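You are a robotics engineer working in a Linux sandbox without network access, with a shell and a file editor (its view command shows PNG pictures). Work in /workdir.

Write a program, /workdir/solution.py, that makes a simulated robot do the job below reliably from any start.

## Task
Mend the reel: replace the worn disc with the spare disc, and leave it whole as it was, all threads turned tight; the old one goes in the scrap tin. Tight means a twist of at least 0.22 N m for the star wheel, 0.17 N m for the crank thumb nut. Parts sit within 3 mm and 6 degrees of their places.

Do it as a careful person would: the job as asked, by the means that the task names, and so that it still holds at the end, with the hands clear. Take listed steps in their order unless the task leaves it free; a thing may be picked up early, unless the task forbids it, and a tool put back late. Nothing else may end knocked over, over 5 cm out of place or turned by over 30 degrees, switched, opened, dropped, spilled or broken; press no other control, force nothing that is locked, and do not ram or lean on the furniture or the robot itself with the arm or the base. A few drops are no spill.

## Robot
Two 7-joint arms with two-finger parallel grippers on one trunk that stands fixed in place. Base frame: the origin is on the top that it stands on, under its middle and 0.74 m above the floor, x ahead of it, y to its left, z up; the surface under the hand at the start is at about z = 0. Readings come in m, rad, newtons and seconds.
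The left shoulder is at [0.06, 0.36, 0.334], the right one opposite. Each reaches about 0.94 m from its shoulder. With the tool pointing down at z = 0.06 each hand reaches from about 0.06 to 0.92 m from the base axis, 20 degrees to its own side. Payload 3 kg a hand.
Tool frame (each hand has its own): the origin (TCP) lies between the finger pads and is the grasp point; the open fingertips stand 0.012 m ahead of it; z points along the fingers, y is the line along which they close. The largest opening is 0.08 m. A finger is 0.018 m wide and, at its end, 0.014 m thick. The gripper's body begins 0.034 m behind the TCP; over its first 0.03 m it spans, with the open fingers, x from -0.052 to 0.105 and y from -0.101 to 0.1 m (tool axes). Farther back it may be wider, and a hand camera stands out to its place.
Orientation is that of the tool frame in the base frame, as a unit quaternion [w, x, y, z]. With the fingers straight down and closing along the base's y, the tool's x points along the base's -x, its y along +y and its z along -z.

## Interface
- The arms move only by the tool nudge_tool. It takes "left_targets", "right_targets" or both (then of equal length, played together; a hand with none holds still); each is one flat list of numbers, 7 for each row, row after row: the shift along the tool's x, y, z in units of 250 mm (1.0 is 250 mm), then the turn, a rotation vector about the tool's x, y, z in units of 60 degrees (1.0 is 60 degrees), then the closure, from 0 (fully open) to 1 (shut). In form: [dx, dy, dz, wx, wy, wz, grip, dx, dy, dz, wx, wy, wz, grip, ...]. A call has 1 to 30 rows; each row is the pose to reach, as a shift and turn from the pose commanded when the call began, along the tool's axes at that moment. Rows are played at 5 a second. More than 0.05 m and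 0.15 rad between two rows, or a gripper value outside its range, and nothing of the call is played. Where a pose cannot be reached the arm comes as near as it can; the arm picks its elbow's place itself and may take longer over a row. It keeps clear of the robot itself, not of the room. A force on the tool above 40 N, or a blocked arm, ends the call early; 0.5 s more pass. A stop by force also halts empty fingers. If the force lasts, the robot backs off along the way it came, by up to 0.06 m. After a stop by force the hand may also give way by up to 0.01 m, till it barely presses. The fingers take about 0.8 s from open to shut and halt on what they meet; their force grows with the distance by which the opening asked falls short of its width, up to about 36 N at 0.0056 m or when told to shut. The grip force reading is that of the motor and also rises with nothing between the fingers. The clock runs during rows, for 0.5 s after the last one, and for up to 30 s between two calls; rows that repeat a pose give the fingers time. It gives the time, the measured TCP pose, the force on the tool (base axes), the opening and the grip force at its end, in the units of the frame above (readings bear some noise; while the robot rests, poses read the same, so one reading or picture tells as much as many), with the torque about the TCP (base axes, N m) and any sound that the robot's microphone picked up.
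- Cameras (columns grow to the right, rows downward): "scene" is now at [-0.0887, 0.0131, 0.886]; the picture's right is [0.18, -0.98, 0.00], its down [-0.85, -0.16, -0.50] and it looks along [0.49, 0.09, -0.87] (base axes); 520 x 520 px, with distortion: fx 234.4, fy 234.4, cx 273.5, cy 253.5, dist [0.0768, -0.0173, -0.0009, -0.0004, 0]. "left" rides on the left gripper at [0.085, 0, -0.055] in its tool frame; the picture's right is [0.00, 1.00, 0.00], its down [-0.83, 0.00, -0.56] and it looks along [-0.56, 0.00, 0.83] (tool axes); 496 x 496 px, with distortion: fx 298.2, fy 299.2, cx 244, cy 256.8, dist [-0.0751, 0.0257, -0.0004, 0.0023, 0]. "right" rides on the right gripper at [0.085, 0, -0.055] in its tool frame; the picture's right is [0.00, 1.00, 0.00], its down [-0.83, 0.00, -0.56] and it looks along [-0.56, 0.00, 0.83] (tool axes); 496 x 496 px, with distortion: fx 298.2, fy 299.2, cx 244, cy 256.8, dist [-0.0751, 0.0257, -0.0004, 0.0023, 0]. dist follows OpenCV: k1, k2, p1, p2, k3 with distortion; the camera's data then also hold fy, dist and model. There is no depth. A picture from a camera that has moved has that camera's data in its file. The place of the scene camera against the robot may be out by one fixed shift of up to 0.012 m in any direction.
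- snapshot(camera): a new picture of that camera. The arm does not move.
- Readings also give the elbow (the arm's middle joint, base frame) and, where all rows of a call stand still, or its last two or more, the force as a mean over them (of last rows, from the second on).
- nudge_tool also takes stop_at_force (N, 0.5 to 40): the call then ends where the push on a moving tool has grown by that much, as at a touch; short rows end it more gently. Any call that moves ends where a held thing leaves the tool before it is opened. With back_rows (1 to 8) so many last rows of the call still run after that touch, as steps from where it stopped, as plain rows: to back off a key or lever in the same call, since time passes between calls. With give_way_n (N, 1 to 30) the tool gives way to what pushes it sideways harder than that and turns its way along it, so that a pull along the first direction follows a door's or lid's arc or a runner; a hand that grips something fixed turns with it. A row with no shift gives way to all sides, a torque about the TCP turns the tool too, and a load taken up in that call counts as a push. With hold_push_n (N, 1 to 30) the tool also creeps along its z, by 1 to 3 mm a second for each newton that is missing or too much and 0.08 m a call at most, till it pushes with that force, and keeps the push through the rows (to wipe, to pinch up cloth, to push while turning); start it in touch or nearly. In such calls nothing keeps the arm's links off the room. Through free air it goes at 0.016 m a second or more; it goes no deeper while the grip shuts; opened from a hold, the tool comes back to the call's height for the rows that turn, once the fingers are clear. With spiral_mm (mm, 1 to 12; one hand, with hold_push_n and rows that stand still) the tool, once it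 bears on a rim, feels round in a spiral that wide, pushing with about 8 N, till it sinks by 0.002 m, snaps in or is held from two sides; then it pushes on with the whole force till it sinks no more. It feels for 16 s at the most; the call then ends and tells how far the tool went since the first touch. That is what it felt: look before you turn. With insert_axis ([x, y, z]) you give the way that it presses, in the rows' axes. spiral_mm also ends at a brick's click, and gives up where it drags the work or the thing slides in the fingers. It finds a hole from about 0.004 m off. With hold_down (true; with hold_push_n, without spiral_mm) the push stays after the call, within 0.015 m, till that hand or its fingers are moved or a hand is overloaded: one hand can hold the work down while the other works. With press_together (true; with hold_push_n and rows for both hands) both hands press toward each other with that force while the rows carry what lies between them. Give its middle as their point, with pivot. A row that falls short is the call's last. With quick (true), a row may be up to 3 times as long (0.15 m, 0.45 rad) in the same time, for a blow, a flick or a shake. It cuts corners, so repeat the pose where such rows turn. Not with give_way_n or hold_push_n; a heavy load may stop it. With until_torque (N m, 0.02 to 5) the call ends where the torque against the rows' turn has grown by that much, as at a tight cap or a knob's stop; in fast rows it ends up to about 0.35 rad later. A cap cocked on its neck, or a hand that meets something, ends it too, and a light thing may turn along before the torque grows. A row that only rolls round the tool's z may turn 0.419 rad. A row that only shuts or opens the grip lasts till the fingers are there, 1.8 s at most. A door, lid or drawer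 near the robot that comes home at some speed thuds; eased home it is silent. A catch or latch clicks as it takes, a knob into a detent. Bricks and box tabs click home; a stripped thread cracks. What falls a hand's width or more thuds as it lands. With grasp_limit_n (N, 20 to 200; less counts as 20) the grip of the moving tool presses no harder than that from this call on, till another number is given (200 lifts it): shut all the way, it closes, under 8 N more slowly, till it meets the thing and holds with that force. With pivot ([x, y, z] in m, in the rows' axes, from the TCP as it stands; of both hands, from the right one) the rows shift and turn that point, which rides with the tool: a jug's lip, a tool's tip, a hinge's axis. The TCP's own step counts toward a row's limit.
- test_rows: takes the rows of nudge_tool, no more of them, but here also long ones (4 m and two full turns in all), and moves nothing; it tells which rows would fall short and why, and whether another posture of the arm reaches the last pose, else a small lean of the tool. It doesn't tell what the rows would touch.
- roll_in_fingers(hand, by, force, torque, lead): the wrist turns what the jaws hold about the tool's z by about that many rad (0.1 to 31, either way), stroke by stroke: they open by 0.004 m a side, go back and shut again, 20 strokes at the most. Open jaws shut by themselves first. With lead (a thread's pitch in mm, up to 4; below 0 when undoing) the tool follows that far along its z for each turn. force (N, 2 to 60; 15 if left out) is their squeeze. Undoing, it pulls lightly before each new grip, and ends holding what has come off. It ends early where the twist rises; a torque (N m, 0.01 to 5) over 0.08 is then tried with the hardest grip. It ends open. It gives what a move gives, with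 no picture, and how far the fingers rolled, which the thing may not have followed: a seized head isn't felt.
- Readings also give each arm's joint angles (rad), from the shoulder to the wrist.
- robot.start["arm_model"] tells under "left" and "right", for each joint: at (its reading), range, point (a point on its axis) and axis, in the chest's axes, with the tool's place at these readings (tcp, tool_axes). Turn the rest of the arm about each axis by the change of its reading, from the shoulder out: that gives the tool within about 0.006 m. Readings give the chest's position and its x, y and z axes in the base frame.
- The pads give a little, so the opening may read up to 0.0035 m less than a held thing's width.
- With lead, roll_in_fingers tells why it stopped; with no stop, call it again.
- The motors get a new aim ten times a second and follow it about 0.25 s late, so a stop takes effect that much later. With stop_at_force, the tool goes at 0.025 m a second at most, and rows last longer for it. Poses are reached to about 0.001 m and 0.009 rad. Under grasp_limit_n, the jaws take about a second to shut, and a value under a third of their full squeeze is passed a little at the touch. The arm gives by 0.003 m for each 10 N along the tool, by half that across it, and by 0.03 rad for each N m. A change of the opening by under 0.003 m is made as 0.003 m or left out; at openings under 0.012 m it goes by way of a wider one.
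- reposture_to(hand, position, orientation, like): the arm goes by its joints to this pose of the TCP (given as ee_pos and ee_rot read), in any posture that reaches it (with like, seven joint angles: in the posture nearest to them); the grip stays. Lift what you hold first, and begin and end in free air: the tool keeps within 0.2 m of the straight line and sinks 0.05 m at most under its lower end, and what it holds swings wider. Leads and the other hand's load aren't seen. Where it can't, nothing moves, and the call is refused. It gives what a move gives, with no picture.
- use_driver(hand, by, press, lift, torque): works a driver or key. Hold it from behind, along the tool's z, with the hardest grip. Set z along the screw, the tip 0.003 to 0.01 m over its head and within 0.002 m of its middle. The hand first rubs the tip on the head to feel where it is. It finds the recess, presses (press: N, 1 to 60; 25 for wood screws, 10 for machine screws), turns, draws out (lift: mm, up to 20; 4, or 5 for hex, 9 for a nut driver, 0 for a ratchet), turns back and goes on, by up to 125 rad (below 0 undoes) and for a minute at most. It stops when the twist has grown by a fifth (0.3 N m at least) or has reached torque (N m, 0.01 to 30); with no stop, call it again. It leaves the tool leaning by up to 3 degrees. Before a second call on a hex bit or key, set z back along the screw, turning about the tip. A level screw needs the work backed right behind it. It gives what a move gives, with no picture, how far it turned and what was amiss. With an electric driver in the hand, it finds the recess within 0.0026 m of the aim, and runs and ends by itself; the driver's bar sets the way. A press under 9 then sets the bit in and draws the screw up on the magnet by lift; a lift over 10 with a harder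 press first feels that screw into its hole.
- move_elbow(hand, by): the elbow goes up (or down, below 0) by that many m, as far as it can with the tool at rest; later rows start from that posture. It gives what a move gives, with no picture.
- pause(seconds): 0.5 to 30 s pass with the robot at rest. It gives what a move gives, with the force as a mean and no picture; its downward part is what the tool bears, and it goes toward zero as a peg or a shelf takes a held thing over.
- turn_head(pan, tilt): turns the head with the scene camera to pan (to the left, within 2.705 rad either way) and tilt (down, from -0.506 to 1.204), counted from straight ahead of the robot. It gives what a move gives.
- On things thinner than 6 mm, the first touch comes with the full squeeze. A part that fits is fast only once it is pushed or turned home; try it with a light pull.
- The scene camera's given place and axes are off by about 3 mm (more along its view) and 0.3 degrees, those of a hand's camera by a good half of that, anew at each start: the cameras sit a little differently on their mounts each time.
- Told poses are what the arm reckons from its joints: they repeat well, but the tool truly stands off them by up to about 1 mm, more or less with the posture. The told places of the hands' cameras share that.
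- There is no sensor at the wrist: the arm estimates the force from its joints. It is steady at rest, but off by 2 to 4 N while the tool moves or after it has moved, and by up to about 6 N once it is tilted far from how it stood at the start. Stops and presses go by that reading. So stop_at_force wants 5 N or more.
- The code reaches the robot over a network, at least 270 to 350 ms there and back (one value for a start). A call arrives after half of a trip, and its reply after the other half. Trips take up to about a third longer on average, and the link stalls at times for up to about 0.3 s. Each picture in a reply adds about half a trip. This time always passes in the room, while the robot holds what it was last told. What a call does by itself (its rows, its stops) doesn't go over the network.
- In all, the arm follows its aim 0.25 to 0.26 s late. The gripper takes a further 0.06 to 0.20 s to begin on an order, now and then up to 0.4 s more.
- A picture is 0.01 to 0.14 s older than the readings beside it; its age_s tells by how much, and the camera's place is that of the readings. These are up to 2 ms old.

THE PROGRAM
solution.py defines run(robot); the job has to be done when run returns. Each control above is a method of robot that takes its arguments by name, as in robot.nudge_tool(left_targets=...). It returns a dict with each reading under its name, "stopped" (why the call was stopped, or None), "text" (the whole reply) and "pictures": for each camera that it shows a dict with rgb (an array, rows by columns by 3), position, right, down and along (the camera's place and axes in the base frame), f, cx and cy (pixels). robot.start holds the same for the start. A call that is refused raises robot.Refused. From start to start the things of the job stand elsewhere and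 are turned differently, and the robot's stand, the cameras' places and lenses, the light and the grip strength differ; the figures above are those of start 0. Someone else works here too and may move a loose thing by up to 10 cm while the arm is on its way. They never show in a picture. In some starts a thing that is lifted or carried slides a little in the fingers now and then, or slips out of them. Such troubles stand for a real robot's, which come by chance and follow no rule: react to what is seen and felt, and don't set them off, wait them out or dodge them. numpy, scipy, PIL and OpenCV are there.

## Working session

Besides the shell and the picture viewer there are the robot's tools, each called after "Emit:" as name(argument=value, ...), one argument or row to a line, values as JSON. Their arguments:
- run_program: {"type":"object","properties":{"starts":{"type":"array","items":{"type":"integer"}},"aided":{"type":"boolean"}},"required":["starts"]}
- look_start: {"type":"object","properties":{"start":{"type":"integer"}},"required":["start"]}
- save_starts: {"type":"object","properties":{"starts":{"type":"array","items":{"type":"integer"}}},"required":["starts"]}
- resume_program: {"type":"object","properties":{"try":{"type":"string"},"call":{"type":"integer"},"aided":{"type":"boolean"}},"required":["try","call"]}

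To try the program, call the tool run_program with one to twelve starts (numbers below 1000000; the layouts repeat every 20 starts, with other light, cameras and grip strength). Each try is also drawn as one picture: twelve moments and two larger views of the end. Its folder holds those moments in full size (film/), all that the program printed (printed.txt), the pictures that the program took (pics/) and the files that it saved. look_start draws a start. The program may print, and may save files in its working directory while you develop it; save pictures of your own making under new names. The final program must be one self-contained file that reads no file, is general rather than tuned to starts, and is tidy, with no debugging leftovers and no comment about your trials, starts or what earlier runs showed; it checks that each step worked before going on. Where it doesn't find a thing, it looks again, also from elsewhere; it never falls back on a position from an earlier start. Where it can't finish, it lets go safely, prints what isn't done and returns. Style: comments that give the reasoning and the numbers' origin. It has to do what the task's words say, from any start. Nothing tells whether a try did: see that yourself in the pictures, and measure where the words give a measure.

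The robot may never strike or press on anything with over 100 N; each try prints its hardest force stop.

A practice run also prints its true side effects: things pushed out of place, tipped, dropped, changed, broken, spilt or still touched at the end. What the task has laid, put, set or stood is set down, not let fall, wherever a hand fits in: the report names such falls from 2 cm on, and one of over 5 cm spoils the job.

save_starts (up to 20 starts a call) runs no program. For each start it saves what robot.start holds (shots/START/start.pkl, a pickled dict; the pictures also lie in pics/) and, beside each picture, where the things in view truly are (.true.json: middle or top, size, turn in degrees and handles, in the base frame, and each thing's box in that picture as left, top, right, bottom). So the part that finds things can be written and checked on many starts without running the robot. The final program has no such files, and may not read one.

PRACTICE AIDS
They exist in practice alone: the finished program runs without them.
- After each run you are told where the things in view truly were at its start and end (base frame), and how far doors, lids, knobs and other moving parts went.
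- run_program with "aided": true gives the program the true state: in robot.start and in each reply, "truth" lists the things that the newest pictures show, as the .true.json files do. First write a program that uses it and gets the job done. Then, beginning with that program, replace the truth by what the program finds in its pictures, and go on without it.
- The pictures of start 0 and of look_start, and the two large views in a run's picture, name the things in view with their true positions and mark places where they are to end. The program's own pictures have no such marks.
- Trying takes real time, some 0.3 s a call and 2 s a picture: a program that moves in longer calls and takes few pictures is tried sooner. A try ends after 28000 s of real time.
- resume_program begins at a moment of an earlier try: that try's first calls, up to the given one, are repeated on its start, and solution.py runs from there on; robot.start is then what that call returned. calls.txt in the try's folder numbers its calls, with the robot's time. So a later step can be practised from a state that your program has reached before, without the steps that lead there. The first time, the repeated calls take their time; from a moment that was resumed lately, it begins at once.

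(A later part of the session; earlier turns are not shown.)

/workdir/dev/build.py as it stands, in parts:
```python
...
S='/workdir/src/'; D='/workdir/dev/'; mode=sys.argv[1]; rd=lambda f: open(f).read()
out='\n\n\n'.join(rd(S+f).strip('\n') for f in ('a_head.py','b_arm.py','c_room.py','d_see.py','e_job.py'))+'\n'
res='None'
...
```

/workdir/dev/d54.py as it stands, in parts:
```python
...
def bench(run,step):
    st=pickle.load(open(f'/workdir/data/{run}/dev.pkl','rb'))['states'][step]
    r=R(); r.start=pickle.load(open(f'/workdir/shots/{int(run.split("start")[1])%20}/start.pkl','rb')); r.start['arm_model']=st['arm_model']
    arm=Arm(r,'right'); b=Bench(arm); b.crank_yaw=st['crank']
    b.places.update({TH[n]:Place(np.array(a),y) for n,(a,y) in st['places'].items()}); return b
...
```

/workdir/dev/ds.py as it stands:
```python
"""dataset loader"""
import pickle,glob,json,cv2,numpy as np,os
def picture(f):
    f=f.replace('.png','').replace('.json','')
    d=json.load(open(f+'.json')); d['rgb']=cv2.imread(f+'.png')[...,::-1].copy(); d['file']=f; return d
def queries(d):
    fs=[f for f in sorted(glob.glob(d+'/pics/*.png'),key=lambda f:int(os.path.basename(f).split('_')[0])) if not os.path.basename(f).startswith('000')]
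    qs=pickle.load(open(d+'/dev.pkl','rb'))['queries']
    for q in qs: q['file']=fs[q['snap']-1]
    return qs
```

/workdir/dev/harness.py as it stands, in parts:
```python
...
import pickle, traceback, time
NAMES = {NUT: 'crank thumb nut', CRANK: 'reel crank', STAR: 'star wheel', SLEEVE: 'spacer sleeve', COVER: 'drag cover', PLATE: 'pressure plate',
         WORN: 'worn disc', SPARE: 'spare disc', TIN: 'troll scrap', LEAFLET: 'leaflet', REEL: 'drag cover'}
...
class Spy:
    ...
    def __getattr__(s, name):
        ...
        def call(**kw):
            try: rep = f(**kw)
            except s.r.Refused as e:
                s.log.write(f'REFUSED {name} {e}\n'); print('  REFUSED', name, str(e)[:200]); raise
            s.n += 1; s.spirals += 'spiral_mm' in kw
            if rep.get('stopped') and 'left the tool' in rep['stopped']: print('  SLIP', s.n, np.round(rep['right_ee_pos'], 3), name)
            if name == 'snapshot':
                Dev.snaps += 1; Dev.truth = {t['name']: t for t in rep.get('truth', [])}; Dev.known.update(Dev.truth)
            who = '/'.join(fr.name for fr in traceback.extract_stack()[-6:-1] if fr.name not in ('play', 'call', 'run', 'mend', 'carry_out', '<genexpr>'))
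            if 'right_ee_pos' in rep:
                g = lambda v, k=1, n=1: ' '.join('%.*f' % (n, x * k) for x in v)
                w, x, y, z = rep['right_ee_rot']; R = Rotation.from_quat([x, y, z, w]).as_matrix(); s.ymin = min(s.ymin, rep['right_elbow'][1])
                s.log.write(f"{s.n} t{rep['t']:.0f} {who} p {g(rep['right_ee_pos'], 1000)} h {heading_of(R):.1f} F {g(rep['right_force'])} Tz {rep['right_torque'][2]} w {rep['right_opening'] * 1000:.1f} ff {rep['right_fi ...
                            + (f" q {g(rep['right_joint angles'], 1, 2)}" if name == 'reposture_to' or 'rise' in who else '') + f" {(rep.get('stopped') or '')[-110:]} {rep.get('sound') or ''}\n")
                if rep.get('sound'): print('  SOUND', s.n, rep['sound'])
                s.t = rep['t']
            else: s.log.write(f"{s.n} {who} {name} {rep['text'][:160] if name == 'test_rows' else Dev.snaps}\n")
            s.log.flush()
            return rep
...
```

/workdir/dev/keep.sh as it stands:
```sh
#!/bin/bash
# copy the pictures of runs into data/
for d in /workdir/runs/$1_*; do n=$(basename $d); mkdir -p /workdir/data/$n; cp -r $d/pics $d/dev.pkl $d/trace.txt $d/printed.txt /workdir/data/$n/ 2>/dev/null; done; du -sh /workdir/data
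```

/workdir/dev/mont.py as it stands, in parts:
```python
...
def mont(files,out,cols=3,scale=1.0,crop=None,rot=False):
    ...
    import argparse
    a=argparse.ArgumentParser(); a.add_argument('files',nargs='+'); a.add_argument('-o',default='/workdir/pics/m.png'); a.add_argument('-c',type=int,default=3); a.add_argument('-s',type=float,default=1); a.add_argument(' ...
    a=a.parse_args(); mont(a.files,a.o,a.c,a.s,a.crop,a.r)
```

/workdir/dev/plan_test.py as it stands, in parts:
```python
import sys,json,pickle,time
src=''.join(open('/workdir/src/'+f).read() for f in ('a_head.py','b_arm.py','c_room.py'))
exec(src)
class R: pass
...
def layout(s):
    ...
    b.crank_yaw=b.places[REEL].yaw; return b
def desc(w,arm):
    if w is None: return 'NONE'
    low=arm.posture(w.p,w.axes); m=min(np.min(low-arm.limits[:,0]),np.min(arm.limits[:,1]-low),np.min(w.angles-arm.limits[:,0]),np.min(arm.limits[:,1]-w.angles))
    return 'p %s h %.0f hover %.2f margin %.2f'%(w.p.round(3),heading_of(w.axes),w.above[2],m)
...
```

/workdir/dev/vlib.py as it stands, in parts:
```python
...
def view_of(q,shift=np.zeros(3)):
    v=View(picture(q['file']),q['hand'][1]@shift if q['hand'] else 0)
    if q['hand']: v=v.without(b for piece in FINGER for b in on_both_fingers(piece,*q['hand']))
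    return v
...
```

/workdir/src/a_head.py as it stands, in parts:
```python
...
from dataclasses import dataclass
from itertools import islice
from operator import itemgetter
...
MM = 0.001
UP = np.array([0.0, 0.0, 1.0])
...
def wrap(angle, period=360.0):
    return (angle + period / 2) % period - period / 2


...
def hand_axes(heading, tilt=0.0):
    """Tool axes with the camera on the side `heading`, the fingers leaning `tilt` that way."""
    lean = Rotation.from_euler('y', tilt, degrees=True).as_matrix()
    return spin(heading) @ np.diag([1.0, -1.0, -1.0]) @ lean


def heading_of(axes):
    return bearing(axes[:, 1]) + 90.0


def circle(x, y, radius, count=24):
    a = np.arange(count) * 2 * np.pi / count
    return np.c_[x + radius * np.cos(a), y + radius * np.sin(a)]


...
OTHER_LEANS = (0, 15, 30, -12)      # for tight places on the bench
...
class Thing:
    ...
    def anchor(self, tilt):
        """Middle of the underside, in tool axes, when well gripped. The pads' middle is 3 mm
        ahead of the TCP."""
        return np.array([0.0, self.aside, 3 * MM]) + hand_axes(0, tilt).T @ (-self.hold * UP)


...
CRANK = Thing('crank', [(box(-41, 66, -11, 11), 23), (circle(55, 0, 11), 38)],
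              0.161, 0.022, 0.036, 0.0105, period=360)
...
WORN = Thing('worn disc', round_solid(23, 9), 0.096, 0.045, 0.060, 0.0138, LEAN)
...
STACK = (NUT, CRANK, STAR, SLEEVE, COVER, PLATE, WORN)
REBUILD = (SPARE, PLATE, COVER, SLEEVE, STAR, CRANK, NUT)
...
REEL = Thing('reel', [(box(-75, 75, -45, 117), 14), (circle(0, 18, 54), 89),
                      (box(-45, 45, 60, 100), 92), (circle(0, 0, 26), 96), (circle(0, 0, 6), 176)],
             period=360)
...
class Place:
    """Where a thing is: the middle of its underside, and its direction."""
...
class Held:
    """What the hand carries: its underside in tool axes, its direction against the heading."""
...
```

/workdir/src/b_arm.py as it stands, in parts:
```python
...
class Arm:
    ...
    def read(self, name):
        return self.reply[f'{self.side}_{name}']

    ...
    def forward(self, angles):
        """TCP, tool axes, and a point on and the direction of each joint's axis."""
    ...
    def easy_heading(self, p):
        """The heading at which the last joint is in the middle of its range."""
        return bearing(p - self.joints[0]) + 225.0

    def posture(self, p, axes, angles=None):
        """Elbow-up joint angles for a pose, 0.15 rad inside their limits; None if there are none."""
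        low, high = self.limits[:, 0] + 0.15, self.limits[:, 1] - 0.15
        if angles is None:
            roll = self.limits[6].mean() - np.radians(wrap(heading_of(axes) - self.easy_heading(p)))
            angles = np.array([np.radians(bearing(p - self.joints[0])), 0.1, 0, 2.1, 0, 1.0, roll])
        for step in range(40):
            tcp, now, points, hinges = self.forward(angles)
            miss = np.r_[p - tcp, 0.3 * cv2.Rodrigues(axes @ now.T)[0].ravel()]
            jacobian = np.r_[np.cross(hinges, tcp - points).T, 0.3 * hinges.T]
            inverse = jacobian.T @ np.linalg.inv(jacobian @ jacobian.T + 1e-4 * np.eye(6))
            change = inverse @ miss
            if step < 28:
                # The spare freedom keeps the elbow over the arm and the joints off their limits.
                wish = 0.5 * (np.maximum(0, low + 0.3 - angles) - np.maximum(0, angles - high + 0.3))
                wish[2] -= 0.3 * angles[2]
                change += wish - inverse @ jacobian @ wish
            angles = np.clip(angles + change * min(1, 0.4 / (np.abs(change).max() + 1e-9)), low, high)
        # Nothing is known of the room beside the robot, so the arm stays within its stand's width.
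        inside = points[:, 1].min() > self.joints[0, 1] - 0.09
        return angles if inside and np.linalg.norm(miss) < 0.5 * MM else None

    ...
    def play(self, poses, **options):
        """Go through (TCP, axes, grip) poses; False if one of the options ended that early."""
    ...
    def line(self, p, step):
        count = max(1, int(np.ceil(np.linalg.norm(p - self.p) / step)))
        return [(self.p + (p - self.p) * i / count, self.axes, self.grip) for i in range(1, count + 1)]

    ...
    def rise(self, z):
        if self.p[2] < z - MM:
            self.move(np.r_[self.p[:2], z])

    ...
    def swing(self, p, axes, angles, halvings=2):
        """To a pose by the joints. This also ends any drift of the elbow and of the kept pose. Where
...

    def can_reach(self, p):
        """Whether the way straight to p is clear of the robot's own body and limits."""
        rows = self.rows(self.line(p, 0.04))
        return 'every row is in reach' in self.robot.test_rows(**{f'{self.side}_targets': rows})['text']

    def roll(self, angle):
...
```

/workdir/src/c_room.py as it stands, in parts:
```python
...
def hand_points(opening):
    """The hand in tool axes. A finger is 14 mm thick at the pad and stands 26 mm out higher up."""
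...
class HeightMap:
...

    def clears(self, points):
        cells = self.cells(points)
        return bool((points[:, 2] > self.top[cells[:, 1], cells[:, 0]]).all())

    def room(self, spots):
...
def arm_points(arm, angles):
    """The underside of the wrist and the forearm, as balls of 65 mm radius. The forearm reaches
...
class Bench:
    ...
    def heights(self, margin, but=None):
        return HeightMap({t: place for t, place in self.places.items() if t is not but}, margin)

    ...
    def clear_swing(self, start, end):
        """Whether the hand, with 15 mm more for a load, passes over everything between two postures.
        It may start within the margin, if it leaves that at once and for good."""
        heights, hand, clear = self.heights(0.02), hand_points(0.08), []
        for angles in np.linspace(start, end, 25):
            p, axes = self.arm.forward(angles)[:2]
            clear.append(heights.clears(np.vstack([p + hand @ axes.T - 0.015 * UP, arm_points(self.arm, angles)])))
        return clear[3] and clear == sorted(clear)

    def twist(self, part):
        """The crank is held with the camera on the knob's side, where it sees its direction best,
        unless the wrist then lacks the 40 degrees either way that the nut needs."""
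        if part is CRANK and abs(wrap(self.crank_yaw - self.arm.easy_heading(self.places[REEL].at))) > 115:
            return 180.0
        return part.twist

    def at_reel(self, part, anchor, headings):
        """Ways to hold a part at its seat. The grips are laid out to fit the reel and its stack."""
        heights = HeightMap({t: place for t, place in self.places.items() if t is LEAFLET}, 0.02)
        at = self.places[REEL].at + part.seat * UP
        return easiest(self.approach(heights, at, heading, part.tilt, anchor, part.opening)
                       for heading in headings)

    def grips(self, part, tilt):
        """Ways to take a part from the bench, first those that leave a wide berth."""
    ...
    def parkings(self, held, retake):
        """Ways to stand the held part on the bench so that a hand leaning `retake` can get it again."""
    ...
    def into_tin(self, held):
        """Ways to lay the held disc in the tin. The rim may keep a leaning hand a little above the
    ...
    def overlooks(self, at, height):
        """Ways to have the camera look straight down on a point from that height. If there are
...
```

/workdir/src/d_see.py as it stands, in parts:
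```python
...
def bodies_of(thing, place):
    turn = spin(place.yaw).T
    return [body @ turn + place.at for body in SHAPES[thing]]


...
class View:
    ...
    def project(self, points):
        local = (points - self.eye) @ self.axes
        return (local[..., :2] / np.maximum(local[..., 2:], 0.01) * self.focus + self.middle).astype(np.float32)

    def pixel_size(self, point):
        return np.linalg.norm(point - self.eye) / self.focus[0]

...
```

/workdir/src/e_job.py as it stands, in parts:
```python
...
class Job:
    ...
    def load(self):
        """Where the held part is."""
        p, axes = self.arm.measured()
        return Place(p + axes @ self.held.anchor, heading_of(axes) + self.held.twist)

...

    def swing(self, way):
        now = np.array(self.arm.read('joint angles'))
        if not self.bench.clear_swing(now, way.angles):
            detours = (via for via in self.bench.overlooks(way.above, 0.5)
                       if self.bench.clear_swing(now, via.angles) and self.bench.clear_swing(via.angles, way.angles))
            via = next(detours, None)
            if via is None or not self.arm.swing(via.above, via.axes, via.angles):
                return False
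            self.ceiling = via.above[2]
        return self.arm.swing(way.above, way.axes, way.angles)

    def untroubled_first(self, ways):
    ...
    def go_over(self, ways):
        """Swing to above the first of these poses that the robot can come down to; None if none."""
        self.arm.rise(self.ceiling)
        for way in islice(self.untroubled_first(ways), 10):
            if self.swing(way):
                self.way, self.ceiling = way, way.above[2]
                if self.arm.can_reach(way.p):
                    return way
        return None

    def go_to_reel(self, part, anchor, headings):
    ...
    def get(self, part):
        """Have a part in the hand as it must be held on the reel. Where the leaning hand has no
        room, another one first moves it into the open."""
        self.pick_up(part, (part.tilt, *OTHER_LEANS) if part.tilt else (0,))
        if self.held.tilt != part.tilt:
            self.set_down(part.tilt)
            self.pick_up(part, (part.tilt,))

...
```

```bash
cd /workdir; dev/keep.sh 036; grep -H -E "DROP|Setback|SLIP" data/036*/printed.txt | cut -c10-200
```

```text
564M	/workdir/data
start62/printed.txt:DROP thumb nut dist 0.001 (array([-142.,   90.,    8.]), 'tilt', 180)
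start62/printed.txt:DROP crank dist 0.017 (array([-227., -244.,   11.]), 'tilt', 94)
start62/printed.txt:DROP star wheel dist 0.009 None
start62/printed.txt:DROP sleeve dist 0.040 None
start62/printed.txt:DROP cover dist 0.057 (array([-145., -166.,   23.]), 'tilt', 12)
start62/printed.txt:DROP pressure plate dist 0.092 (array([ -61., -126.,    8.]), 'tilt', 0)
start62/printed.txt:DROP worn disc dist 0.077 (array([ -23., -113.,   13.]), 'tilt', 2)
start70/printed.txt:DROP thumb nut dist 0.041 (array([ 202., -319.,   12.]), 'tilt', 87)
start70/printed.txt:DROP crank dist 0.114 (array([144., 112.,  11.]), 'tilt', 94)
start70/printed.txt:DROP star wheel dist 0.051 (array([96., 12., 23.]), 'tilt', 52)
start70/printed.txt:DROP sleeve dist 0.042 (array([-11., -55.,   8.]), 'tilt', 0)
start70/printed.txt:DROP cover dist 0.047 (array([ 469., -166.,   28.]), 'tilt', 90)
start70/printed.txt:DROP pressure plate dist 0.008 (array([181., 167.,  13.]), 'tilt', 145)
start70/printed.txt:DROP worn disc dist 0.046 (array([81., 66., 15.]), 'tilt', 28)
start72/printed.txt:Setback: the hand cannot get over the bench
start73/printed.txt:DROP thumb nut dist 0.014 (array([-124., -259.,    8.]), 'tilt', 180)
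start73/printed.txt:DROP crank dist 0.008 (array([204., 197.,  19.]), 'tilt', 0)
start73/printed.txt:Setback: the hand cannot get over the bench
start76/printed.txt:DROP thumb nut dist 0.001 (array([ 48., 126.,  21.]), 'tilt', 84)
start76/printed.txt:DROP crank dist 0.059 (array([197.,  40.,  11.]), 'tilt', 94)
start76/printed.txt:DROP star wheel dist 0.001 (array([107., 114.,   6.]), 'tilt', 180)
start76/printed.txt:DROP sleeve dist 0.008 (array([ 47., 141.,  36.]), 'tilt', 31)
start76/printed.txt:DROP cover dist 0.017 (array([149., 177.,  18.]), 'tilt', 0)
start76/printed.txt:DROP pressure plate dist 0.055 (array([255.,  30.,  20.]), 'tilt', 42)
start76/printed.txt:DROP worn disc dist 0.001 (array([ -0.,  -1., 101.]), 'tilt', 0)
start77/printed.txt:DROP thumb nut dist 0.017 (array([ -73., -237.,    8.]), 'tilt', 180)
start77/printed.txt:DROP crank dist 0.037 (array([ 22., -58.,  19.]), 'tilt', 0)
start77/printed.txt:DROP star wheel dist 0.040 (array([ 49., -80.,  11.]), 'tilt', 13)
start77/printed.txt:DROP sleeve dist 0.050 (array([91., 19.,  8.]), 'tilt', 90)
start77/printed.txt:DROP cover dist 0.001 (array([  5.,  -8., 153.]), 'tilt', 57)
start77/printed.txt:DROP pressure plate dist 0.046 (array([ 26., -80.,   9.]), 'tilt', 179)
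start77/printed.txt:DROP worn disc dist 0.094 (array([  39., -152.,    5.]), 'tilt', 0)
```

```bash
cd /workdir; tail -12 data/036_start72/trace.txt | cut -c1-250; echo; tail -14 data/036_start73/trace.txt | cut -c1-250
```

```text
138 t303 remove/remove/unscrew/regrip p 351.6 200.7 189.4 h 234.0 F 1.3 0.4 0.4 Tz 0.18 w 33.5 ff 0.0  
139 t304 unscrew/regrip/close_on/jaws p 351.7 200.6 189.5 h 234.0 F 1.5 0.3 0.5 Tz 0.13 w 24.2 ff 45.4  
140 t307 remove/remove/unscrew/turn p 351.3 200.8 189.6 h -53.7 F 1.3 -0.2 -1.0 Tz 0.16 w 24.2 ff 45.2  
141 t308 remove/remove/unscrew/comes_away p 351.3 200.7 192.8 h -54.0 F 1.0 -0.3 -1.6 Tz -0.11 w 24.2 ff 44.9  
142 t309 remove/unscrew/comes_away/feel p 351.2 200.6 197.2 h -54.0 F 0.6 0.4 -1.6 Tz -0.16 w 24.2 ff 45.2  
143 t311 remove/remove/lift_off/feel p 351.2 200.7 204.9 h -54.0 F 0.6 0.2 -1.9 Tz -0.06 w 24.2 ff 45.2  
144 remove/remove/off_in_grip/look snapshot 10
    find thumb nut snap 10 score 0.69 moved [-0.5  0.6] 0.0 err [-1.3  1.2 -0.6] -0.0 tilt 0
145 t314 set_down/drop/rise/move p 351.3 200.6 340.5 h -54.0 F 2.2 0.9 -0.6 Tz 0.02 w 24.2 ff 45.0 q 0.86 0.26 0.26 1.72 -0.07 1.18 -1.06  
146 t316 remove/remove/set_down/drop p 213.3 31.6 339.8 h -54.0 F 1.5 0.0 -1.0 Tz 0.05 w 32.0 ff 0.0  
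147 t318 remove/remove/set_down/jaws p 213.7 31.8 339.7 h -54.0 F 1.3 0.1 -1.2 Tz 0.04 w 80.0 ff 0.1  
TROUBLE the hand cannot get over the bench

228 t494 remove/remove/unscrew/comes_away p 351.8 95.6 170.6 h 0.1 F 0.8 2.8 -7.3 Tz 0.04 w 45.2 ff 41.7  
229 t495 remove/remove/unscrew/comes_away p 351.8 95.6 170.6 h 0.0 F -0.3 -0.1 0.7 Tz 0.1 w 45.2 ff 41.6  
230 t498 remove/remove/unscrew/regrip p 354.5 103.3 170.1 h 143.9 F -0.2 0.1 -0.8 Tz 0.08 w 76.4 ff 0.0  
231 t500 unscrew/regrip/close_on/jaws p 354.5 103.4 170.2 h 143.9 F 0.1 0.6 -0.5 Tz 0.06 w 45.2 ff 41.5  
232 t507 remove/remove/unscrew/turn p 352.0 95.5 170.4 h -0.2 F -0.2 -0.4 1.2 Tz 0.0 w 45.2 ff 41.4  
233 t508 remove/remove/unscrew/comes_away p 352.2 95.4 173.3 h -0.1 F 1.4 0.6 -1.2 Tz -0.09 w 45.2 ff 41.6  
234 t509 remove/unscrew/comes_away/feel p 351.8 95.6 177.7 h -0.1 F 2.0 -2.0 0.5 Tz -0.12 w 45.2 ff 41.2  
235 t512 remove/remove/lift_off/feel p 351.8 94.9 203.0 h -0.1 F 2.2 1.2 0.2 Tz -0.16 w 45.2 ff 41.7  
236 remove/remove/off_in_grip/look snapshot 19
    find star wheel snap 19 score 0.48 moved [0.2 0.3] 0.0 err [-0.4  0.5  0.8] -0.1 tilt 0
237 t514 set_down/drop/rise/move p 351.6 95.7 340.4 h -0.1 F 0.8 0.6 -0.4 Tz -0.24 w 45.2 ff 42.0 q -0.18 -0.07 1.17 2.08 0.07 1.09 -2.19  
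238 t516 remove/remove/set_down/drop p 201.8 48.1 339.8 h -0.2 F 1.3 -0.7 1.1 Tz 0.08 w 53.4 ff 0.1  
239 t518 remove/remove/set_down/jaws p 202.2 48.2 339.9 h -0.2 F 1.3 -0.8 1.0 Tz 0.09 w 80.0 ff 0.0  
TROUBLE the hand cannot get over the bench
```

```bash
cd /workdir/dev; cat > v18.py <<'EOF'
from vlib import *
N={'thumb nut':'crank thumb nut','crank':'reel crank','star wheel':'star wheel','sleeve':'spacer sleeve','cover':'drag cover','pressure plate':'pressure plate','worn disc':'worn disc'}
ims=[]
for d in sorted(glob.glob('/workdir/data/036*')):
    last={}
    for q in queries(d):
        if q['kind']=='drop' and N[q['thing']] in q['truth']: last[q['thing']]=q
    for n,q in last.items():
        t=q['truth'][N[n]]; v=view_of(q,q['shift']); c=v.project(np.array(t['centre'])); r=(0.075 if n=='crank' else 0.045)/v.pixel_size(np.array(t['centre']))
        M=np.array([[100/r,0,100-100/r*c[0]],[0,100/r,100-100/r*c[1]]]); im=cv2.warpAffine((255*(v.rgb[...,::-1]/255.)**0.7).astype(np.uint8),M,(200,200),flags=cv2.INTER_CUBIC)
        cv2.putText(im,f"{d[-2:]} {n[-6:]} t{t.get('tilt')}",(2,12),0,0.45,(0,255,255),1); ims.append((n,im))
mont([i for _,i in sorted(ims,key=lambda x:x[0])],'/workdir/pics/m.png',6,1.0)
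EOF
python v18.py
```

```text
(no output)
```

View /workdir/pics/m.png

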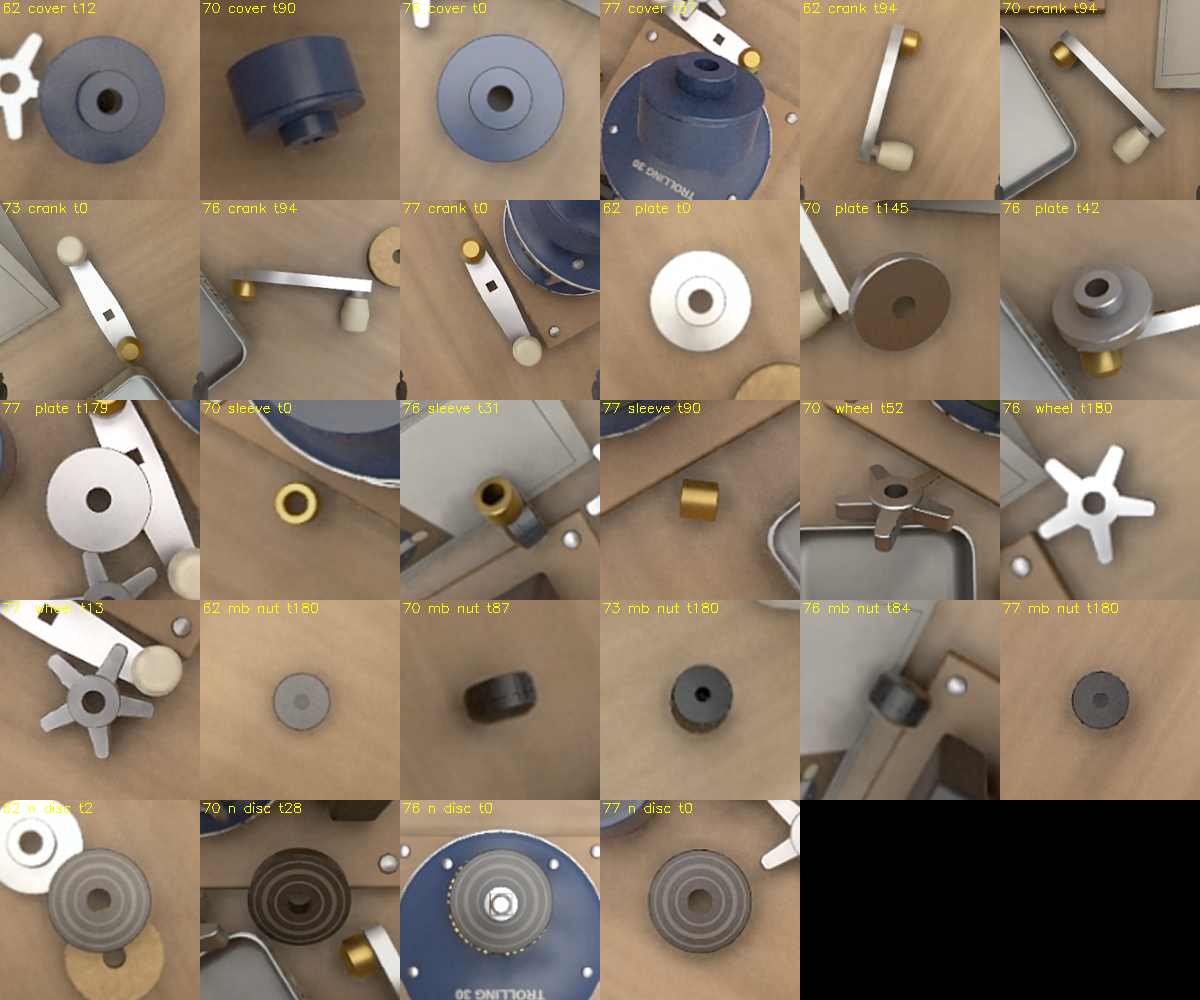

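```bash
cd /workdir/dev; cat > d59.py <<'EOF'
from d54 import *
for run,step,p,h,q0 in(('036_start72',0,(0.2137,0.0318,0.34),-54,[0.86,0.26,0.26,1.72,-0.07,1.18,-1.06]),('036_start73',2,(0.202,0.048,0.34),0,[-0.18,-0.07,1.17,2.08,0.07,1.09,-2.19])):
    b=bench(run,step); p=np.array(p); now=b.arm.posture(p,hand_axes(h),np.array(q0)); print(now)
    H=b.heights(0.02)
    for ht in(0.48,0.5):
      for w in b.overlooks(p,ht)[:3]:
        print(ht,w.above,round(heading_of(w.axes)),w.angles,b.clear_swing(now,w.angles),''.join('.X'[not H.clears(arm_points(b.arm,a))] for a in np.linspace(now,w.angles,25)))
    print(b.arm.forward(now)[2])
EOF
python d59.py
```

```text
NoneTraceback (most recent call last):
  File "/workdir/dev/d59.py", line 7, in <module>
    print(ht,w.above,round(heading_of(w.axes)),w.angles,b.clear_swing(now,w.angles),''.join('.X'[not H.clears(arm_points(b.arm,a))] for a in np.linspace(now,w.angles,25)))
                                                        ~~~~~~~~~~~~~^^^^^^^^^^^^^^
  File "<string>", line 472, in clear_swing
    delta = np.subtract(stop, start, dtype=type(dt))
TypeError: unsupported operand type(s) for -: 'float' and 'NoneType'
```

```bash
cd /workdir/dev; sed -i 's/now=b.arm.posture(p,hand_axes(h),np.array(q0));/b.arm.joints=b.arm.joints.copy(); import scipy.optimize as so; now=so.least_squares(lambda a:np.r_[b.arm.forward(a)[0]-p,(b.arm.forward(a)[1]-hand_axes(h)).ravel(),0.01*(a-q0)],q0).x;/' d59.py; python d59.py
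```

```text
[ 0.95 -0.4   0.23  2.46  0.1   1.08 -1.08]
0.48 [0.23 0.07 0.39] 240 [ 1.15  0.09 -0.    1.78  0.06  1.86  0.11] False XXXXXXXXXXXXX............
0.48 [0.25 0.05 0.39] 210 [ 1.01  0.01 -0.    1.89  0.27  1.77  0.47] False XXXXXXXX.................
0.48 [0.25 0.03 0.39] 180 [ 0.9  -0.16 -0.    2.11  0.45  1.58  0.81] False XXXXXXX..................
0.5 [0.23 0.07 0.41] 240 [ 1.15  0.09 -0.    1.73  0.06  1.91  0.11] False XXXXXXXXXXXXXX...........
0.5 [0.25 0.05 0.41] 210 [ 1.01  0.   -0.    1.85  0.27  1.82  0.48] False XXXXXXXX.................
0.5 [0.25 0.03 0.41] 180 [ 0.9  -0.17 -0.    2.07  0.45  1.63  0.83] False XXXXXXX..................
[[ 0.06 -0.36  0.33]
 [ 0.06 -0.36  0.33]
 [-0.01 -0.46  0.63]
 [ 0.02 -0.39  0.66]
 [ 0.18 -0.05  0.55]
 [ 0.18 -0.05  0.55]
 [ 0.21  0.03  0.44]]
[ 0.26 -0.57  0.88  2.4   0.47  1.17 -2.29]
0.48 [0.22 0.08 0.39] 240 [ 1.18  0.12 -0.    1.74  0.08  1.87  0.14] False XXXXXXXXXXXXXXXXXX.......
0.48 [0.24 0.07 0.39] 210 [ 1.04  0.03 -0.    1.87  0.29  1.76  0.5 ] False XXXXXXXXXXXXX............
0.48 [0.24 0.05 0.39] 180 [ 0.94 -0.14 -0.    2.1   0.47  1.57  0.85] False XXXXXXXXXXXX.............
0.5 [0.24 0.07 0.41] 210 [ 1.04  0.03 -0.    1.82  0.29  1.81  0.51] False XXXXXXXXXXXXXX...........
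0.5 [0.22 0.08 0.41] 240 [ 1.18  0.12 -0.    1.69  0.08  1.92  0.14] False XXXXXXXXXXXXXXXXX........
0.5 [0.24 0.05 0.41] 180 [ 0.94 -0.15 -0.    2.06  0.47  1.61  0.87] False XXXXXXXXXXXX.............
[[ 0.06 -0.36  0.33]
 [ 0.06 -0.36  0.33]
 [-0.1  -0.4   0.6 ]
 [-0.08 -0.33  0.63]
 [ 0.14 -0.02  0.55]
 [ 0.14 -0.02  0.55]
 [ 0.2   0.05  0.44]]
```

```bash
cd /workdir; python - <<'EOF'
def sub(f,a,b,n=1):
    s=open('/workdir/src/'+f).read(); assert s.count(a)==n,(f,a,s.count(a)); open('/workdir/src/'+f,'w').write(s.replace(a,b))
sub('a_head.py','''def circle(x, y''','''def tilt_of(axes):
    return float(np.degrees(np.arcsin(axes[2, 0])))


def circle(x, y''')
sub('b_arm.py','''    def can_reach(self, p):
        """Whether the way straight to p is clear of the robot's own body and limits."""
        rows = self.rows(self.line(p, 0.04))
        return 'every row is in reach' in self.robot.test_rows(**{f'{self.side}_targets': rows})['text']
''','''    def can_follow(self, poses):
        """Whether these poses are clear of the robot's own body and limits; it tests 30 at most."""
        rows = self.rows(poses[:-1:len(poses) // 30 + 1] + poses[-1:])
        return 'every row is in reach' in self.robot.test_rows(**{f'{self.side}_targets': rows})['text']
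''')
sub('b_arm.py','''    def posture(self, p, axes, angles=None):''','''    def winding(self, p, axes):
        """The heading, counted such that a turn from one to another keeps the last joint in range."""
        return self.easy_heading(p) + wrap(heading_of(axes) - self.easy_heading(p))

    def posture(self, p, axes, angles=None):''')
sub('c_room.py','''    def clears(self, points):
        cells = self.cells(points)
        return bool((points[:, 2] > self.top[cells[:, 1], cells[:, 0]]).all())
''','''    def depths(self, points):
        """How far each point is under the map."""
        cells = self.cells(points)
        return self.top[cells[:, 1], cells[:, 0]] - points[:, 2]

    def clears(self, points):
        return self.depths(points).max() < 0
''')
sub('c_room.py','''        It may start within the margin, if it leaves that at once and for good."""
        heights, hand, clear = self.heights(0.02), hand_points(0.08), []
        for angles in np.linspace(start, end, 25):
            p, axes = self.arm.forward(angles)[:2]
            clear.append(heights.clears(np.vstack([p + hand @ axes.T - 0.015 * UP, arm_points(self.arm, angles)])))
        return clear[3] and clear == sorted(clear)
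''','''        It may start within the margin, if it leaves that for good, at once or at least steadily."""
        heights, hand, inside = self.heights(0.02), hand_points(0.08), []
        for angles in np.linspace(start, end, 25):
            p, axes = self.arm.forward(angles)[:2]
            points = np.vstack([p + hand @ axes.T - 0.015 * UP, arm_points(self.arm, angles)])
            inside.append((heights.depths(points) > 0).sum())
        clear = [not count for count in inside]
        return clear == sorted(clear) and (clear[3] or clear[-1] and max(inside) == inside[0])

    def low_road(self, way, load):
        """Poses that take the hand and a load (points in tool axes) straight to above a pose, no
        higher than the things in between demand. None if the arm cannot follow there."""
        arm, heights = self.arm, self.heights(0.016)
        start, end = (np.r_[p[:2], arm.winding(p, axes), tilt_of(axes)]
                      for p, axes in ((arm.p, arm.axes), (way.p, way.axes)))
        shift, turn = np.linalg.norm((end - start).reshape(2, 2), axis=1)
        road = [(np.array([x, y, 0]), hand_axes(heading, tilt))
                for x, y, heading, tilt in np.linspace(start, end, int(max(shift / 0.02, turn / 8)) + 2)]
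        # 45 mm is over any loose thing, wherever it may have been moved.
        clouds = [p + np.vstack([hand_points(arm.read('opening')), load]) @ axes.T for p, axes in road]
        needed = np.array([max(heights.depths(cloud).max() + 6 * MM, 0.045 - cloud[:, 2].min()) for cloud in clouds])
        needed[0] = max(needed[0], arm.p[2])
        poses, angles = [], np.array(arm.read('joint angles'))
        for row, (p, axes) in enumerate(road):
            # The arm cuts corners, so each height is kept a row longer; then 40 mm a row.
            p = p + UP * (needed - 0.04 * np.maximum(0, np.abs(np.arange(len(road)) - row) - 1)).max()
            angles = arm.posture(p, axes, angles)
            if angles is None or not heights.clears(arm_points(arm, angles)):
                return None
            poses.append((p, axes, arm.grip))
        return poses
''')
sub('e_job.py','''    def swing(self, way):
        now = np.array(self.arm.read('joint angles'))
''','''    def swing(self, way):
        """High over everything to above a pose; whether the robot can come down to it from there."""
        self.arm.rise(self.ceiling)
        now = np.array(self.arm.read('joint angles'))
''')
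sub('e_job.py','''        return self.arm.swing(way.above, way.axes, way.angles)
''','''        if not self.arm.swing(way.above, way.axes, way.angles):
            return False
        self.ceiling = way.above[2]
        return self.arm.can_follow(self.arm.line(way.p, 0.04))

    def carry(self, way):
        """The same with a load, but low and level, so that it has not far to fall should it slip."""
        arm, place = self.arm, self.load()
        poses = self.bench.low_road(way, (np.vstack([place.at, *bodies_of(self.held.part, place)]) - arm.p) @ arm.axes)
        if not (poses and arm.can_follow(poses + [(way.p, way.axes, arm.grip)])):
            return False
        self.ceiling = min(self.ceiling, way.above[2])
        arm.play(arm.line(poses[0][0], 0.04) + poses + poses[-1:])
        arm.swing(arm.p, arm.axes, np.array(arm.read('joint angles')))     # only ends the kept pose's drift
        self.ceiling = way.above[2]
        return True
''')
sub('e_job.py','''        """Swing to above the first of these poses that the robot can come down to; None if none."""
        self.arm.rise(self.ceiling)
        for way in islice(self.untroubled_first(ways), 10):
            if self.swing(way):
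                self.way, self.ceiling = way, way.above[2]
                if self.arm.can_reach(way.p):
                    return way
        return None
''','''        """Get to above the first of these poses that the robot can come down to; None if none."""
        low, high = tee(islice(self.untroubled_first(ways), 10))
        way = self.held and next(filter(self.carry, low), None) or next(filter(self.swing, high), None)
        self.way = way or self.way
        return way
''')
sub('a_head.py','from itertools import islice','from itertools import islice, tee')
EOF
cd dev; python d59.py | cut -c1-130; cat > road_test.py <<'EOF'
from vlib import *
import plan_test as pt, time, sys, json
from itertools import islice
np.set_printoptions(suppress=True,precision=2,linewidth=200)
exec(open('plan_test.py').read().split("exec(src)")[1].split("def desc")[0])
def put(arm,p,axes,w):
    arm.p,arm.axes=p,axes; a=arm.posture(p,axes); arm.reply=dict(arm.reply); arm.reply['right_joint angles']=a.tolist(); arm.reply['right_opening']=w
def go(b,held,ways,tag):
    arm=b.arm; pl=Place(arm.p+arm.axes@held.anchor,heading_of(arm.axes)+held.twist); load=(np.vstack([pl.at,*bodies_of(held.part,pl)])-arm.p)@arm.axes; first=None; t0=time.time()
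    for i,w in enumerate(islice(ways,10)):
        first=first or w; r=b.low_road(w,load)
        if r:
            z=np.array([(p+a@held.anchor) for p,a,_ in r]); high=(z[:,2]>0.12).sum()
            out.append(f'{tag}:{i}/{len(r)}r/{high}h/{z[:,2].max():.2f}/{time.time()-t0:.0f}s'); return w
    out.append(f'{tag}:'+('SWING' if first else 'NONE')); return first
for s in map(int,sys.argv[1:]):
    b=layout(s); arm=b.arm; out=[]; hs=lambda p:range(0,360,15) if p is not CRANK else [b.crank_yaw-b.twist(p)]
    def park(held,retake):
        w=go(b,held,b.parkings(held,retake),held.part.name[:4]); b.places[held.part]=Place((w.p+w.axes@held.anchor)*[1,1,0],heading_of(w.axes)+held.twist)
    def pick(p,tilts):
        for t in tilts:
            w=next(b.grips(p,t),None)
            if w: break
        del b.places[p]; put(arm,w.p+0.04*UP,w.axes,p.width); return Held(p,p.anchor(t),b.twist(p),t)
    for p in STACK:
        w=b.at_reel(p,p.anchor(p.tilt),hs(p))[0]; put(arm,w.p+(0.19-p.seat)*UP,w.axes,p.width)
        del b.places[p]; held=Held(p,p.anchor(p.tilt),b.twist(p),p.tilt)
        if p is WORN: go(b,held,b.into_tin(held),'tin')
        else: park(held,p.tilt)
    out.append('\n    ')
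    for p in REBUILD:
        held=pick(p,(p.tilt,*OTHER_LEANS))
        if held.tilt!=p.tilt: park(held,p.tilt); held=pick(p,(p.tilt,))
        go(b,held,b.at_reel(p,held.anchor,hs(p)),p.name[:4]); b.places[p]=Place(b.places[REEL].at+p.seat*UP,b.crank_yaw)
    print(s,*out,flush=True)
EOF
(python road_test.py 0 1 2 3 4 5 6 7 8 9 > /tmp/r0.txt &  python road_test.py $(seq 10 19) > /tmp/r1.txt; wait); cat /tmp/r0.txt /tmp/r1.txt
```

```text
[ 0.95 -0.4   0.23  2.46  0.1   1.08 -1.08]
0.48 [0.23 0.07 0.39] 240 [ 1.15  0.09 -0.    1.78  0.06  1.86  0.11] False XXXXXXXXXXXXX............
0.48 [0.25 0.05 0.39] 210 [ 1.01  0.01 -0.    1.89  0.27  1.77  0.47] True XXXXXXXX.................
0.48 [0.25 0.03 0.39] 180 [ 0.9  -0.16 -0.    2.11  0.45  1.58  0.81] True XXXXXXX..................
0.5 [0.23 0.07 0.41] 240 [ 1.15  0.09 -0.    1.73  0.06  1.91  0.11] False XXXXXXXXXXXXXX...........
0.5 [0.25 0.05 0.41] 210 [ 1.01  0.   -0.    1.85  0.27  1.82  0.48] True XXXXXXXX.................
0.5 [0.25 0.03 0.41] 180 [ 0.9  -0.17 -0.    2.07  0.45  1.63  0.83] True XXXXXXX..................
[[ 0.06 -0.36  0.33]
 [ 0.06 -0.36  0.33]
 [-0.01 -0.46  0.63]
 [ 0.02 -0.39  0.66]
 [ 0.18 -0.05  0.55]
 [ 0.18 -0.05  0.55]
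 [ 0.21  0.03  0.44]]
[ 0.26 -0.57  0.88  2.4   0.47  1.17 -2.29]
0.48 [0.22 0.08 0.39] 240 [ 1.18  0.12 -0.    1.74  0.08  1.87  0.14] True XXXXXXXXXXXXXXXXXX.......
0.48 [0.24 0.07 0.39] 210 [ 1.04  0.03 -0.    1.87  0.29  1.76  0.5 ] True XXXXXXXXXXXXX............
0.48 [0.24 0.05 0.39] 180 [ 0.94 -0.14 -0.    2.1   0.47  1.57  0.85] True XXXXXXXXXXXX.............
0.5 [0.24 0.07 0.41] 210 [ 1.04  0.03 -0.    1.82  0.29  1.81  0.51] True XXXXXXXXXXXXXX...........
0.5 [0.22 0.08 0.41] 240 [ 1.18  0.12 -0.    1.69  0.08  1.92  0.14] True XXXXXXXXXXXXXXXXX........
0.5 [0.24 0.05 0.41] 180 [ 0.94 -0.15 -0.    2.06  0.47  1.61  0.87] True XXXXXXXXXXXX.............
[[ 0.06 -0.36  0.33]
 [ 0.06 -0.36  0.33]
 [-0.1  -0.4   0.6 ]
 [-0.08 -0.33  0.63]
 [ 0.14 -0.02  0.55]
 [ 0.14 -0.02  0.55]
 [ 0.2   0.05  0.44]]
0 thum:0/28r/25h/0.21/1s cran:0/17r/17h/0.23/1s star:0/8r/6h/0.19/0s slee:0/22r/17h/0.19/1s cove:0/27r/18h/0.19/3s pres:0/29r/15h/0.19/2s tin:0/19r/11h/0.19/1s 
     spar:0/16r/15h/0.19/0s pres:0/29r/15h/0.19/0s cove:0/26r/17h/0.19/0s slee:0/22r/17h/0.19/0s star:0/8r/6h/0.19/0s cran:0/17r/17h/0.23/0s thum:0/29r/25h/0.21/0s
1 thum:0/7r/7h/0.21/0s cran:0/12r/10h/0.19/1s star:0/11r/6h/0.19/1s slee:0/8r/6h/0.19/0s cove:0/23r/14h/0.19/1s pres:0/11r/8h/0.19/0s tin:SWING 
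     spar:0/15r/9h/0.19/0s pres:0/11r/8h/0.19/0s cove:0/25r/15h/0.19/0s slee:0/8r/6h/0.19/0s star:0/11r/6h/0.19/0s cran:0/12r/10h/0.19/0s thum:0/7r/7h/0.21/0s
2 thum:0/24r/22h/0.20/0s cran:0/17r/8h/0.19/4s star:0/18r/7h/0.19/1s slee:0/17r/8h/0.19/1s cove:0/18r/10h/0.19/0s pres:0/31r/13h/0.19/1s tin:SWING 
     spar:0/27r/20h/0.19/0s pres:0/31r/13h/0.19/0s cove:0/18r/9h/0.19/0s slee:0/17r/8h/0.19/0s star:0/18r/7h/0.19/0s cran:0/17r/8h/0.19/0s thum:0/25r/23h/0.20/0s
3 thum:3/17r/16h/0.20/1s cran:0/26r/22h/0.26/3s star:0/7r/6h/0.19/0s slee:0/24r/18h/0.23/0s cove:0/25r/14h/0.19/1s pres:0/23r/9h/0.19/2s tin:0/13r/10h/0.19/0s 
     spar:0/13r/9h/0.19/0s pres:0/23r/9h/0.19/0s cove:0/25r/14h/0.19/0s slee:0/24r/18h/0.23/0s star:0/7r/6h/0.19/0s cran:0/26r/22h/0.26/0s thum:0/17r/16h/0.20/0s
4 thum:0/14r/12h/0.20/0s cran:0/13r/9h/0.19/1s star:0/10r/6h/0.19/0s slee:0/10r/7h/0.19/0s cove:0/23r/13h/0.19/0s pres:0/26r/13h/0.19/1s tin:SWING 
     spar:0/12r/10h/0.19/0s pres:0/27r/13h/0.19/0s cove:0/25r/14h/0.19/0s slee:0/10r/8h/0.19/0s star:0/10r/6h/0.19/0s cran:0/13r/9h/0.19/0s thum:0/14r/12h/0.20/0s
5 thum:0/18r/11h/0.21/0s cran:0/24r/10h/0.19/5s star:1/7r/6h/0.19/0s slee:0/21r/6h/0.19/1s cove:0/20r/9h/0.19/1s pres:0/25r/9h/0.19/3s tin:0/21r/14h/0.19/1s 
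     spar:0/12r/10h/0.19/0s pres:0/25r/9h/0.19/0s cove:0/23r/11h/0.19/0s slee:0/21r/6h/0.19/0s star:0/7r/6h/0.19/0s cran:0/24r/10h/0.19/0s thum:0/18r/9h/0.21/0s
6 thum:0/24r/21h/0.20/1s cran:0/11r/7h/0.19/1s star:0/14r/8h/0.19/1s slee:0/10r/6h/0.19/1s cove:0/26r/14h/0.19/1s pres:0/17r/9h/0.19/1s tin:SWING 
     spar:0/27r/17h/0.19/0s pres:0/17r/9h/0.19/0s cove:0/26r/14h/0.19/0s slee:0/10r/6h/0.19/0s star:0/14r/8h/0.19/0s cran:0/11r/7h/0.19/0s thum:0/25r/21h/0.20/0s
7 thum:0/25r/22h/0.21/0s cran:0/17r/7h/0.19/1s star:0/22r/8h/0.19/1s slee:0/33r/21h/0.19/0s cove:0/27r/11h/0.19/1s pres:0/27r/27h/0.25/1s tin:0/22r/14h/0.19/1s 
     spar:SWING pres:0/27r/27h/0.25/0s cove:0/23r/10h/0.19/0s slee:0/33r/21h/0.19/0s star:0/22r/8h/0.19/0s cran:0/17r/7h/0.19/0s thum:0/27r/24h/0.21/0s
8 thum:0/23r/12h/0.21/1s cran:0/28r/20h/0.23/2s star:0/25r/6h/0.19/20s slee:0/28r/7h/0.19/1s cove:0/27r/6h/0.19/1s pres:0/27r/27h/0.27/0s tin:0/29r/24h/0.19/1s 
     spar:0/17r/6h/0.19/0s pres:0/27r/26h/0.28/0s cove:0/27r/6h/0.19/0s slee:0/28r/7h/0.19/0s star:0/25r/6h/0.19/0s cran:0/28r/20h/0.23/0s thum:0/23r/11h/0.21/0s
9 thum:0/19r/18h/0.20/2s cran:0/23r/6h/0.19/2s star:0/27r/6h/0.19/2s slee:0/22r/8h/0.19/2s cove:0/27r/6h/0.19/3s pres:0/28r/11h/0.19/2s tin:0/15r/6h/0.19/0s 
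     spar:0/20r/0h/0.04/8s spar:1/26r/24h/0.22/0s pres:0/28r/10h/0.19/0s cove:0/27r/6h/0.19/0s slee:0/22r/8h/0.19/0s star:0/27r/6h/0.19/0s cran:0/23r/6h/0.19/0s thum:0/19r/18h/0.20/0s
10 thum:2/7r/6h/0.21/1s cran:0/17r/8h/0.19/1s star:0/21r/6h/0.19/1s slee:0/20r/10h/0.19/2s cove:0/23r/9h/0.19/1s pres:0/19r/9h/0.19/0s tin:0/11r/11h/0.19/1s 
     spar:SWING pres:0/19r/9h/0.19/0s cove:0/23r/9h/0.19/0s slee:0/20r/11h/0.19/0s star:0/21r/6h/0.19/0s cran:0/17r/8h/0.19/0s thum:0/7r/6h/0.21/0s
11 thum:0/19r/15h/0.21/1s cran:0/24r/7h/0.19/4s star:0/21r/16h/0.19/2s slee:0/22r/10h/0.19/1s cove:0/22r/8h/0.19/1s pres:1/13r/10h/0.19/3s tin:0/13r/9h/0.19/1s 
     spar:SWING pres:0/13r/10h/0.19/0s cove:0/22r/8h/0.19/0s slee:0/22r/11h/0.19/0s star:0/21r/16h/0.19/0s cran:0/24r/7h/0.19/0s thum:0/19r/14h/0.21/0s
12 thum:0/13r/13h/0.21/0s cran:0/17r/13h/0.19/4s star:0/7r/6h/0.19/0s slee:0/21r/6h/0.19/3s cove:1/27r/10h/0.19/1s pres:1/32r/11h/0.19/1s tin:0/19r/10h/0.19/1s 
     spar:0/28r/19h/0.19/0s pres:0/30r/11h/0.19/0s cove:0/27r/10h/0.19/0s slee:0/21r/6h/0.19/0s star:0/7r/6h/0.19/0s cran:0/17r/13h/0.19/0s thum:0/12r/12h/0.21/0s
13 thum:0/28r/25h/0.21/1s cran:0/19r/7h/0.19/1s star:0/20r/6h/0.19/1s slee:0/28r/25h/0.19/4s cove:0/20r/9h/0.19/1s pres:0/25r/9h/0.19/2s tin:0/16r/13h/0.19/1s 
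     spar:0/12r/10h/0.19/0s pres:0/25r/9h/0.19/0s cove:0/20r/8h/0.19/0s slee:0/28r/25h/0.19/0s star:0/20r/6h/0.19/0s cran:0/19r/7h/0.19/0s thum:0/29r/25h/0.21/0s
14 thum:0/13r/12h/0.20/0s cran:0/22r/13h/0.19/1s star:0/11r/6h/0.19/1s slee:0/12r/8h/0.19/1s cove:0/23r/14h/0.19/1s pres:0/9r/6h/0.19/0s tin:SWING 
     spar:2/11r/6h/0.19/0s pres:0/9r/6h/0.19/0s cove:0/23r/14h/0.19/0s slee:0/12r/6h/0.19/0s star:0/11r/6h/0.19/0s cran:0/22r/13h/0.19/0s thum:0/14r/13h/0.20/0s
15 thum:0/8r/8h/0.21/0s cran:0/14r/8h/0.19/1s star:0/10r/8h/0.19/1s slee:0/16r/6h/0.19/1s cove:0/21r/9h/0.19/1s pres:0/16r/9h/0.19/1s tin:0/27r/17h/0.19/1s 
     spar:0/21r/0h/0.05/1s spar:0/31r/13h/0.19/0s pres:0/16r/9h/0.19/0s cove:0/22r/9h/0.19/0s slee:0/16r/6h/0.19/0s star:0/10r/8h/0.19/0s cran:0/14r/8h/0.19/0s thum:0/8r/8h/0.21/0s
16 thum:0/18r/18h/0.23/2s cran:0/25r/7h/0.19/4s star:0/20r/10h/0.19/2s slee:0/23r/14h/0.19/3s cove:0/26r/14h/0.20/5s pres:0/24r/6h/0.19/5s tin:0/16r/5h/0.19/0s 
     spar:0/9r/6h/0.19/0s pres:0/24r/6h/0.19/0s cove:0/26r/14h/0.19/0s slee:0/23r/15h/0.19/0s star:0/20r/18h/0.23/0s cran:0/25r/7h/0.19/0s thum:0/18r/18h/0.23/0s
17 thum:0/11r/10h/0.20/0s cran:0/29r/18h/0.19/1s star:0/10r/8h/0.19/0s slee:0/16r/5h/0.19/0s cove:0/28r/17h/0.19/0s pres:0/26r/14h/0.19/0s tin:SWING 
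     spar:0/12r/9h/0.19/0s pres:0/26r/14h/0.19/0s cove:0/28r/17h/0.19/0s slee:0/16r/5h/0.19/0s star:0/10r/8h/0.19/0s cran:0/29r/18h/0.19/0s thum:0/11r/10h/0.20/0s
18 thum:0/20r/20h/0.23/1s cran:0/19r/12h/0.19/3s star:0/22r/5h/0.19/3s slee:0/37r/15h/0.19/1s cove:0/15r/9h/0.19/3s pres:0/21r/9h/0.19/1s tin:NONE 
     spar:0/20r/13h/0.19/0s pres:0/21r/9h/0.19/0s cove:0/15r/9h/0.19/0s slee:0/37r/15h/0.19/0s star:0/22r/5h/0.19/0s cran:0/19r/12h/0.19/0s thum:0/18r/18h/0.23/0s
19 thum:0/24r/21h/0.21/0s cran:0/20r/7h/0.19/1s star:0/22r/7h/0.19/1s slee:0/24r/21h/0.19/2s cove:0/24r/9h/0.19/1s pres:1/27r/9h/0.19/1s tin:0/13r/9h/0.19/0s 
     spar:0/19r/14h/0.19/0s pres:0/27r/10h/0.19/0s cove:0/24r/9h/0.19/0s slee:0/24r/21h/0.19/0s star:0/22r/7h/0.19/0s cran:0/20r/7h/0.19/0s thum:0/25r/21h/0.21/0s
```

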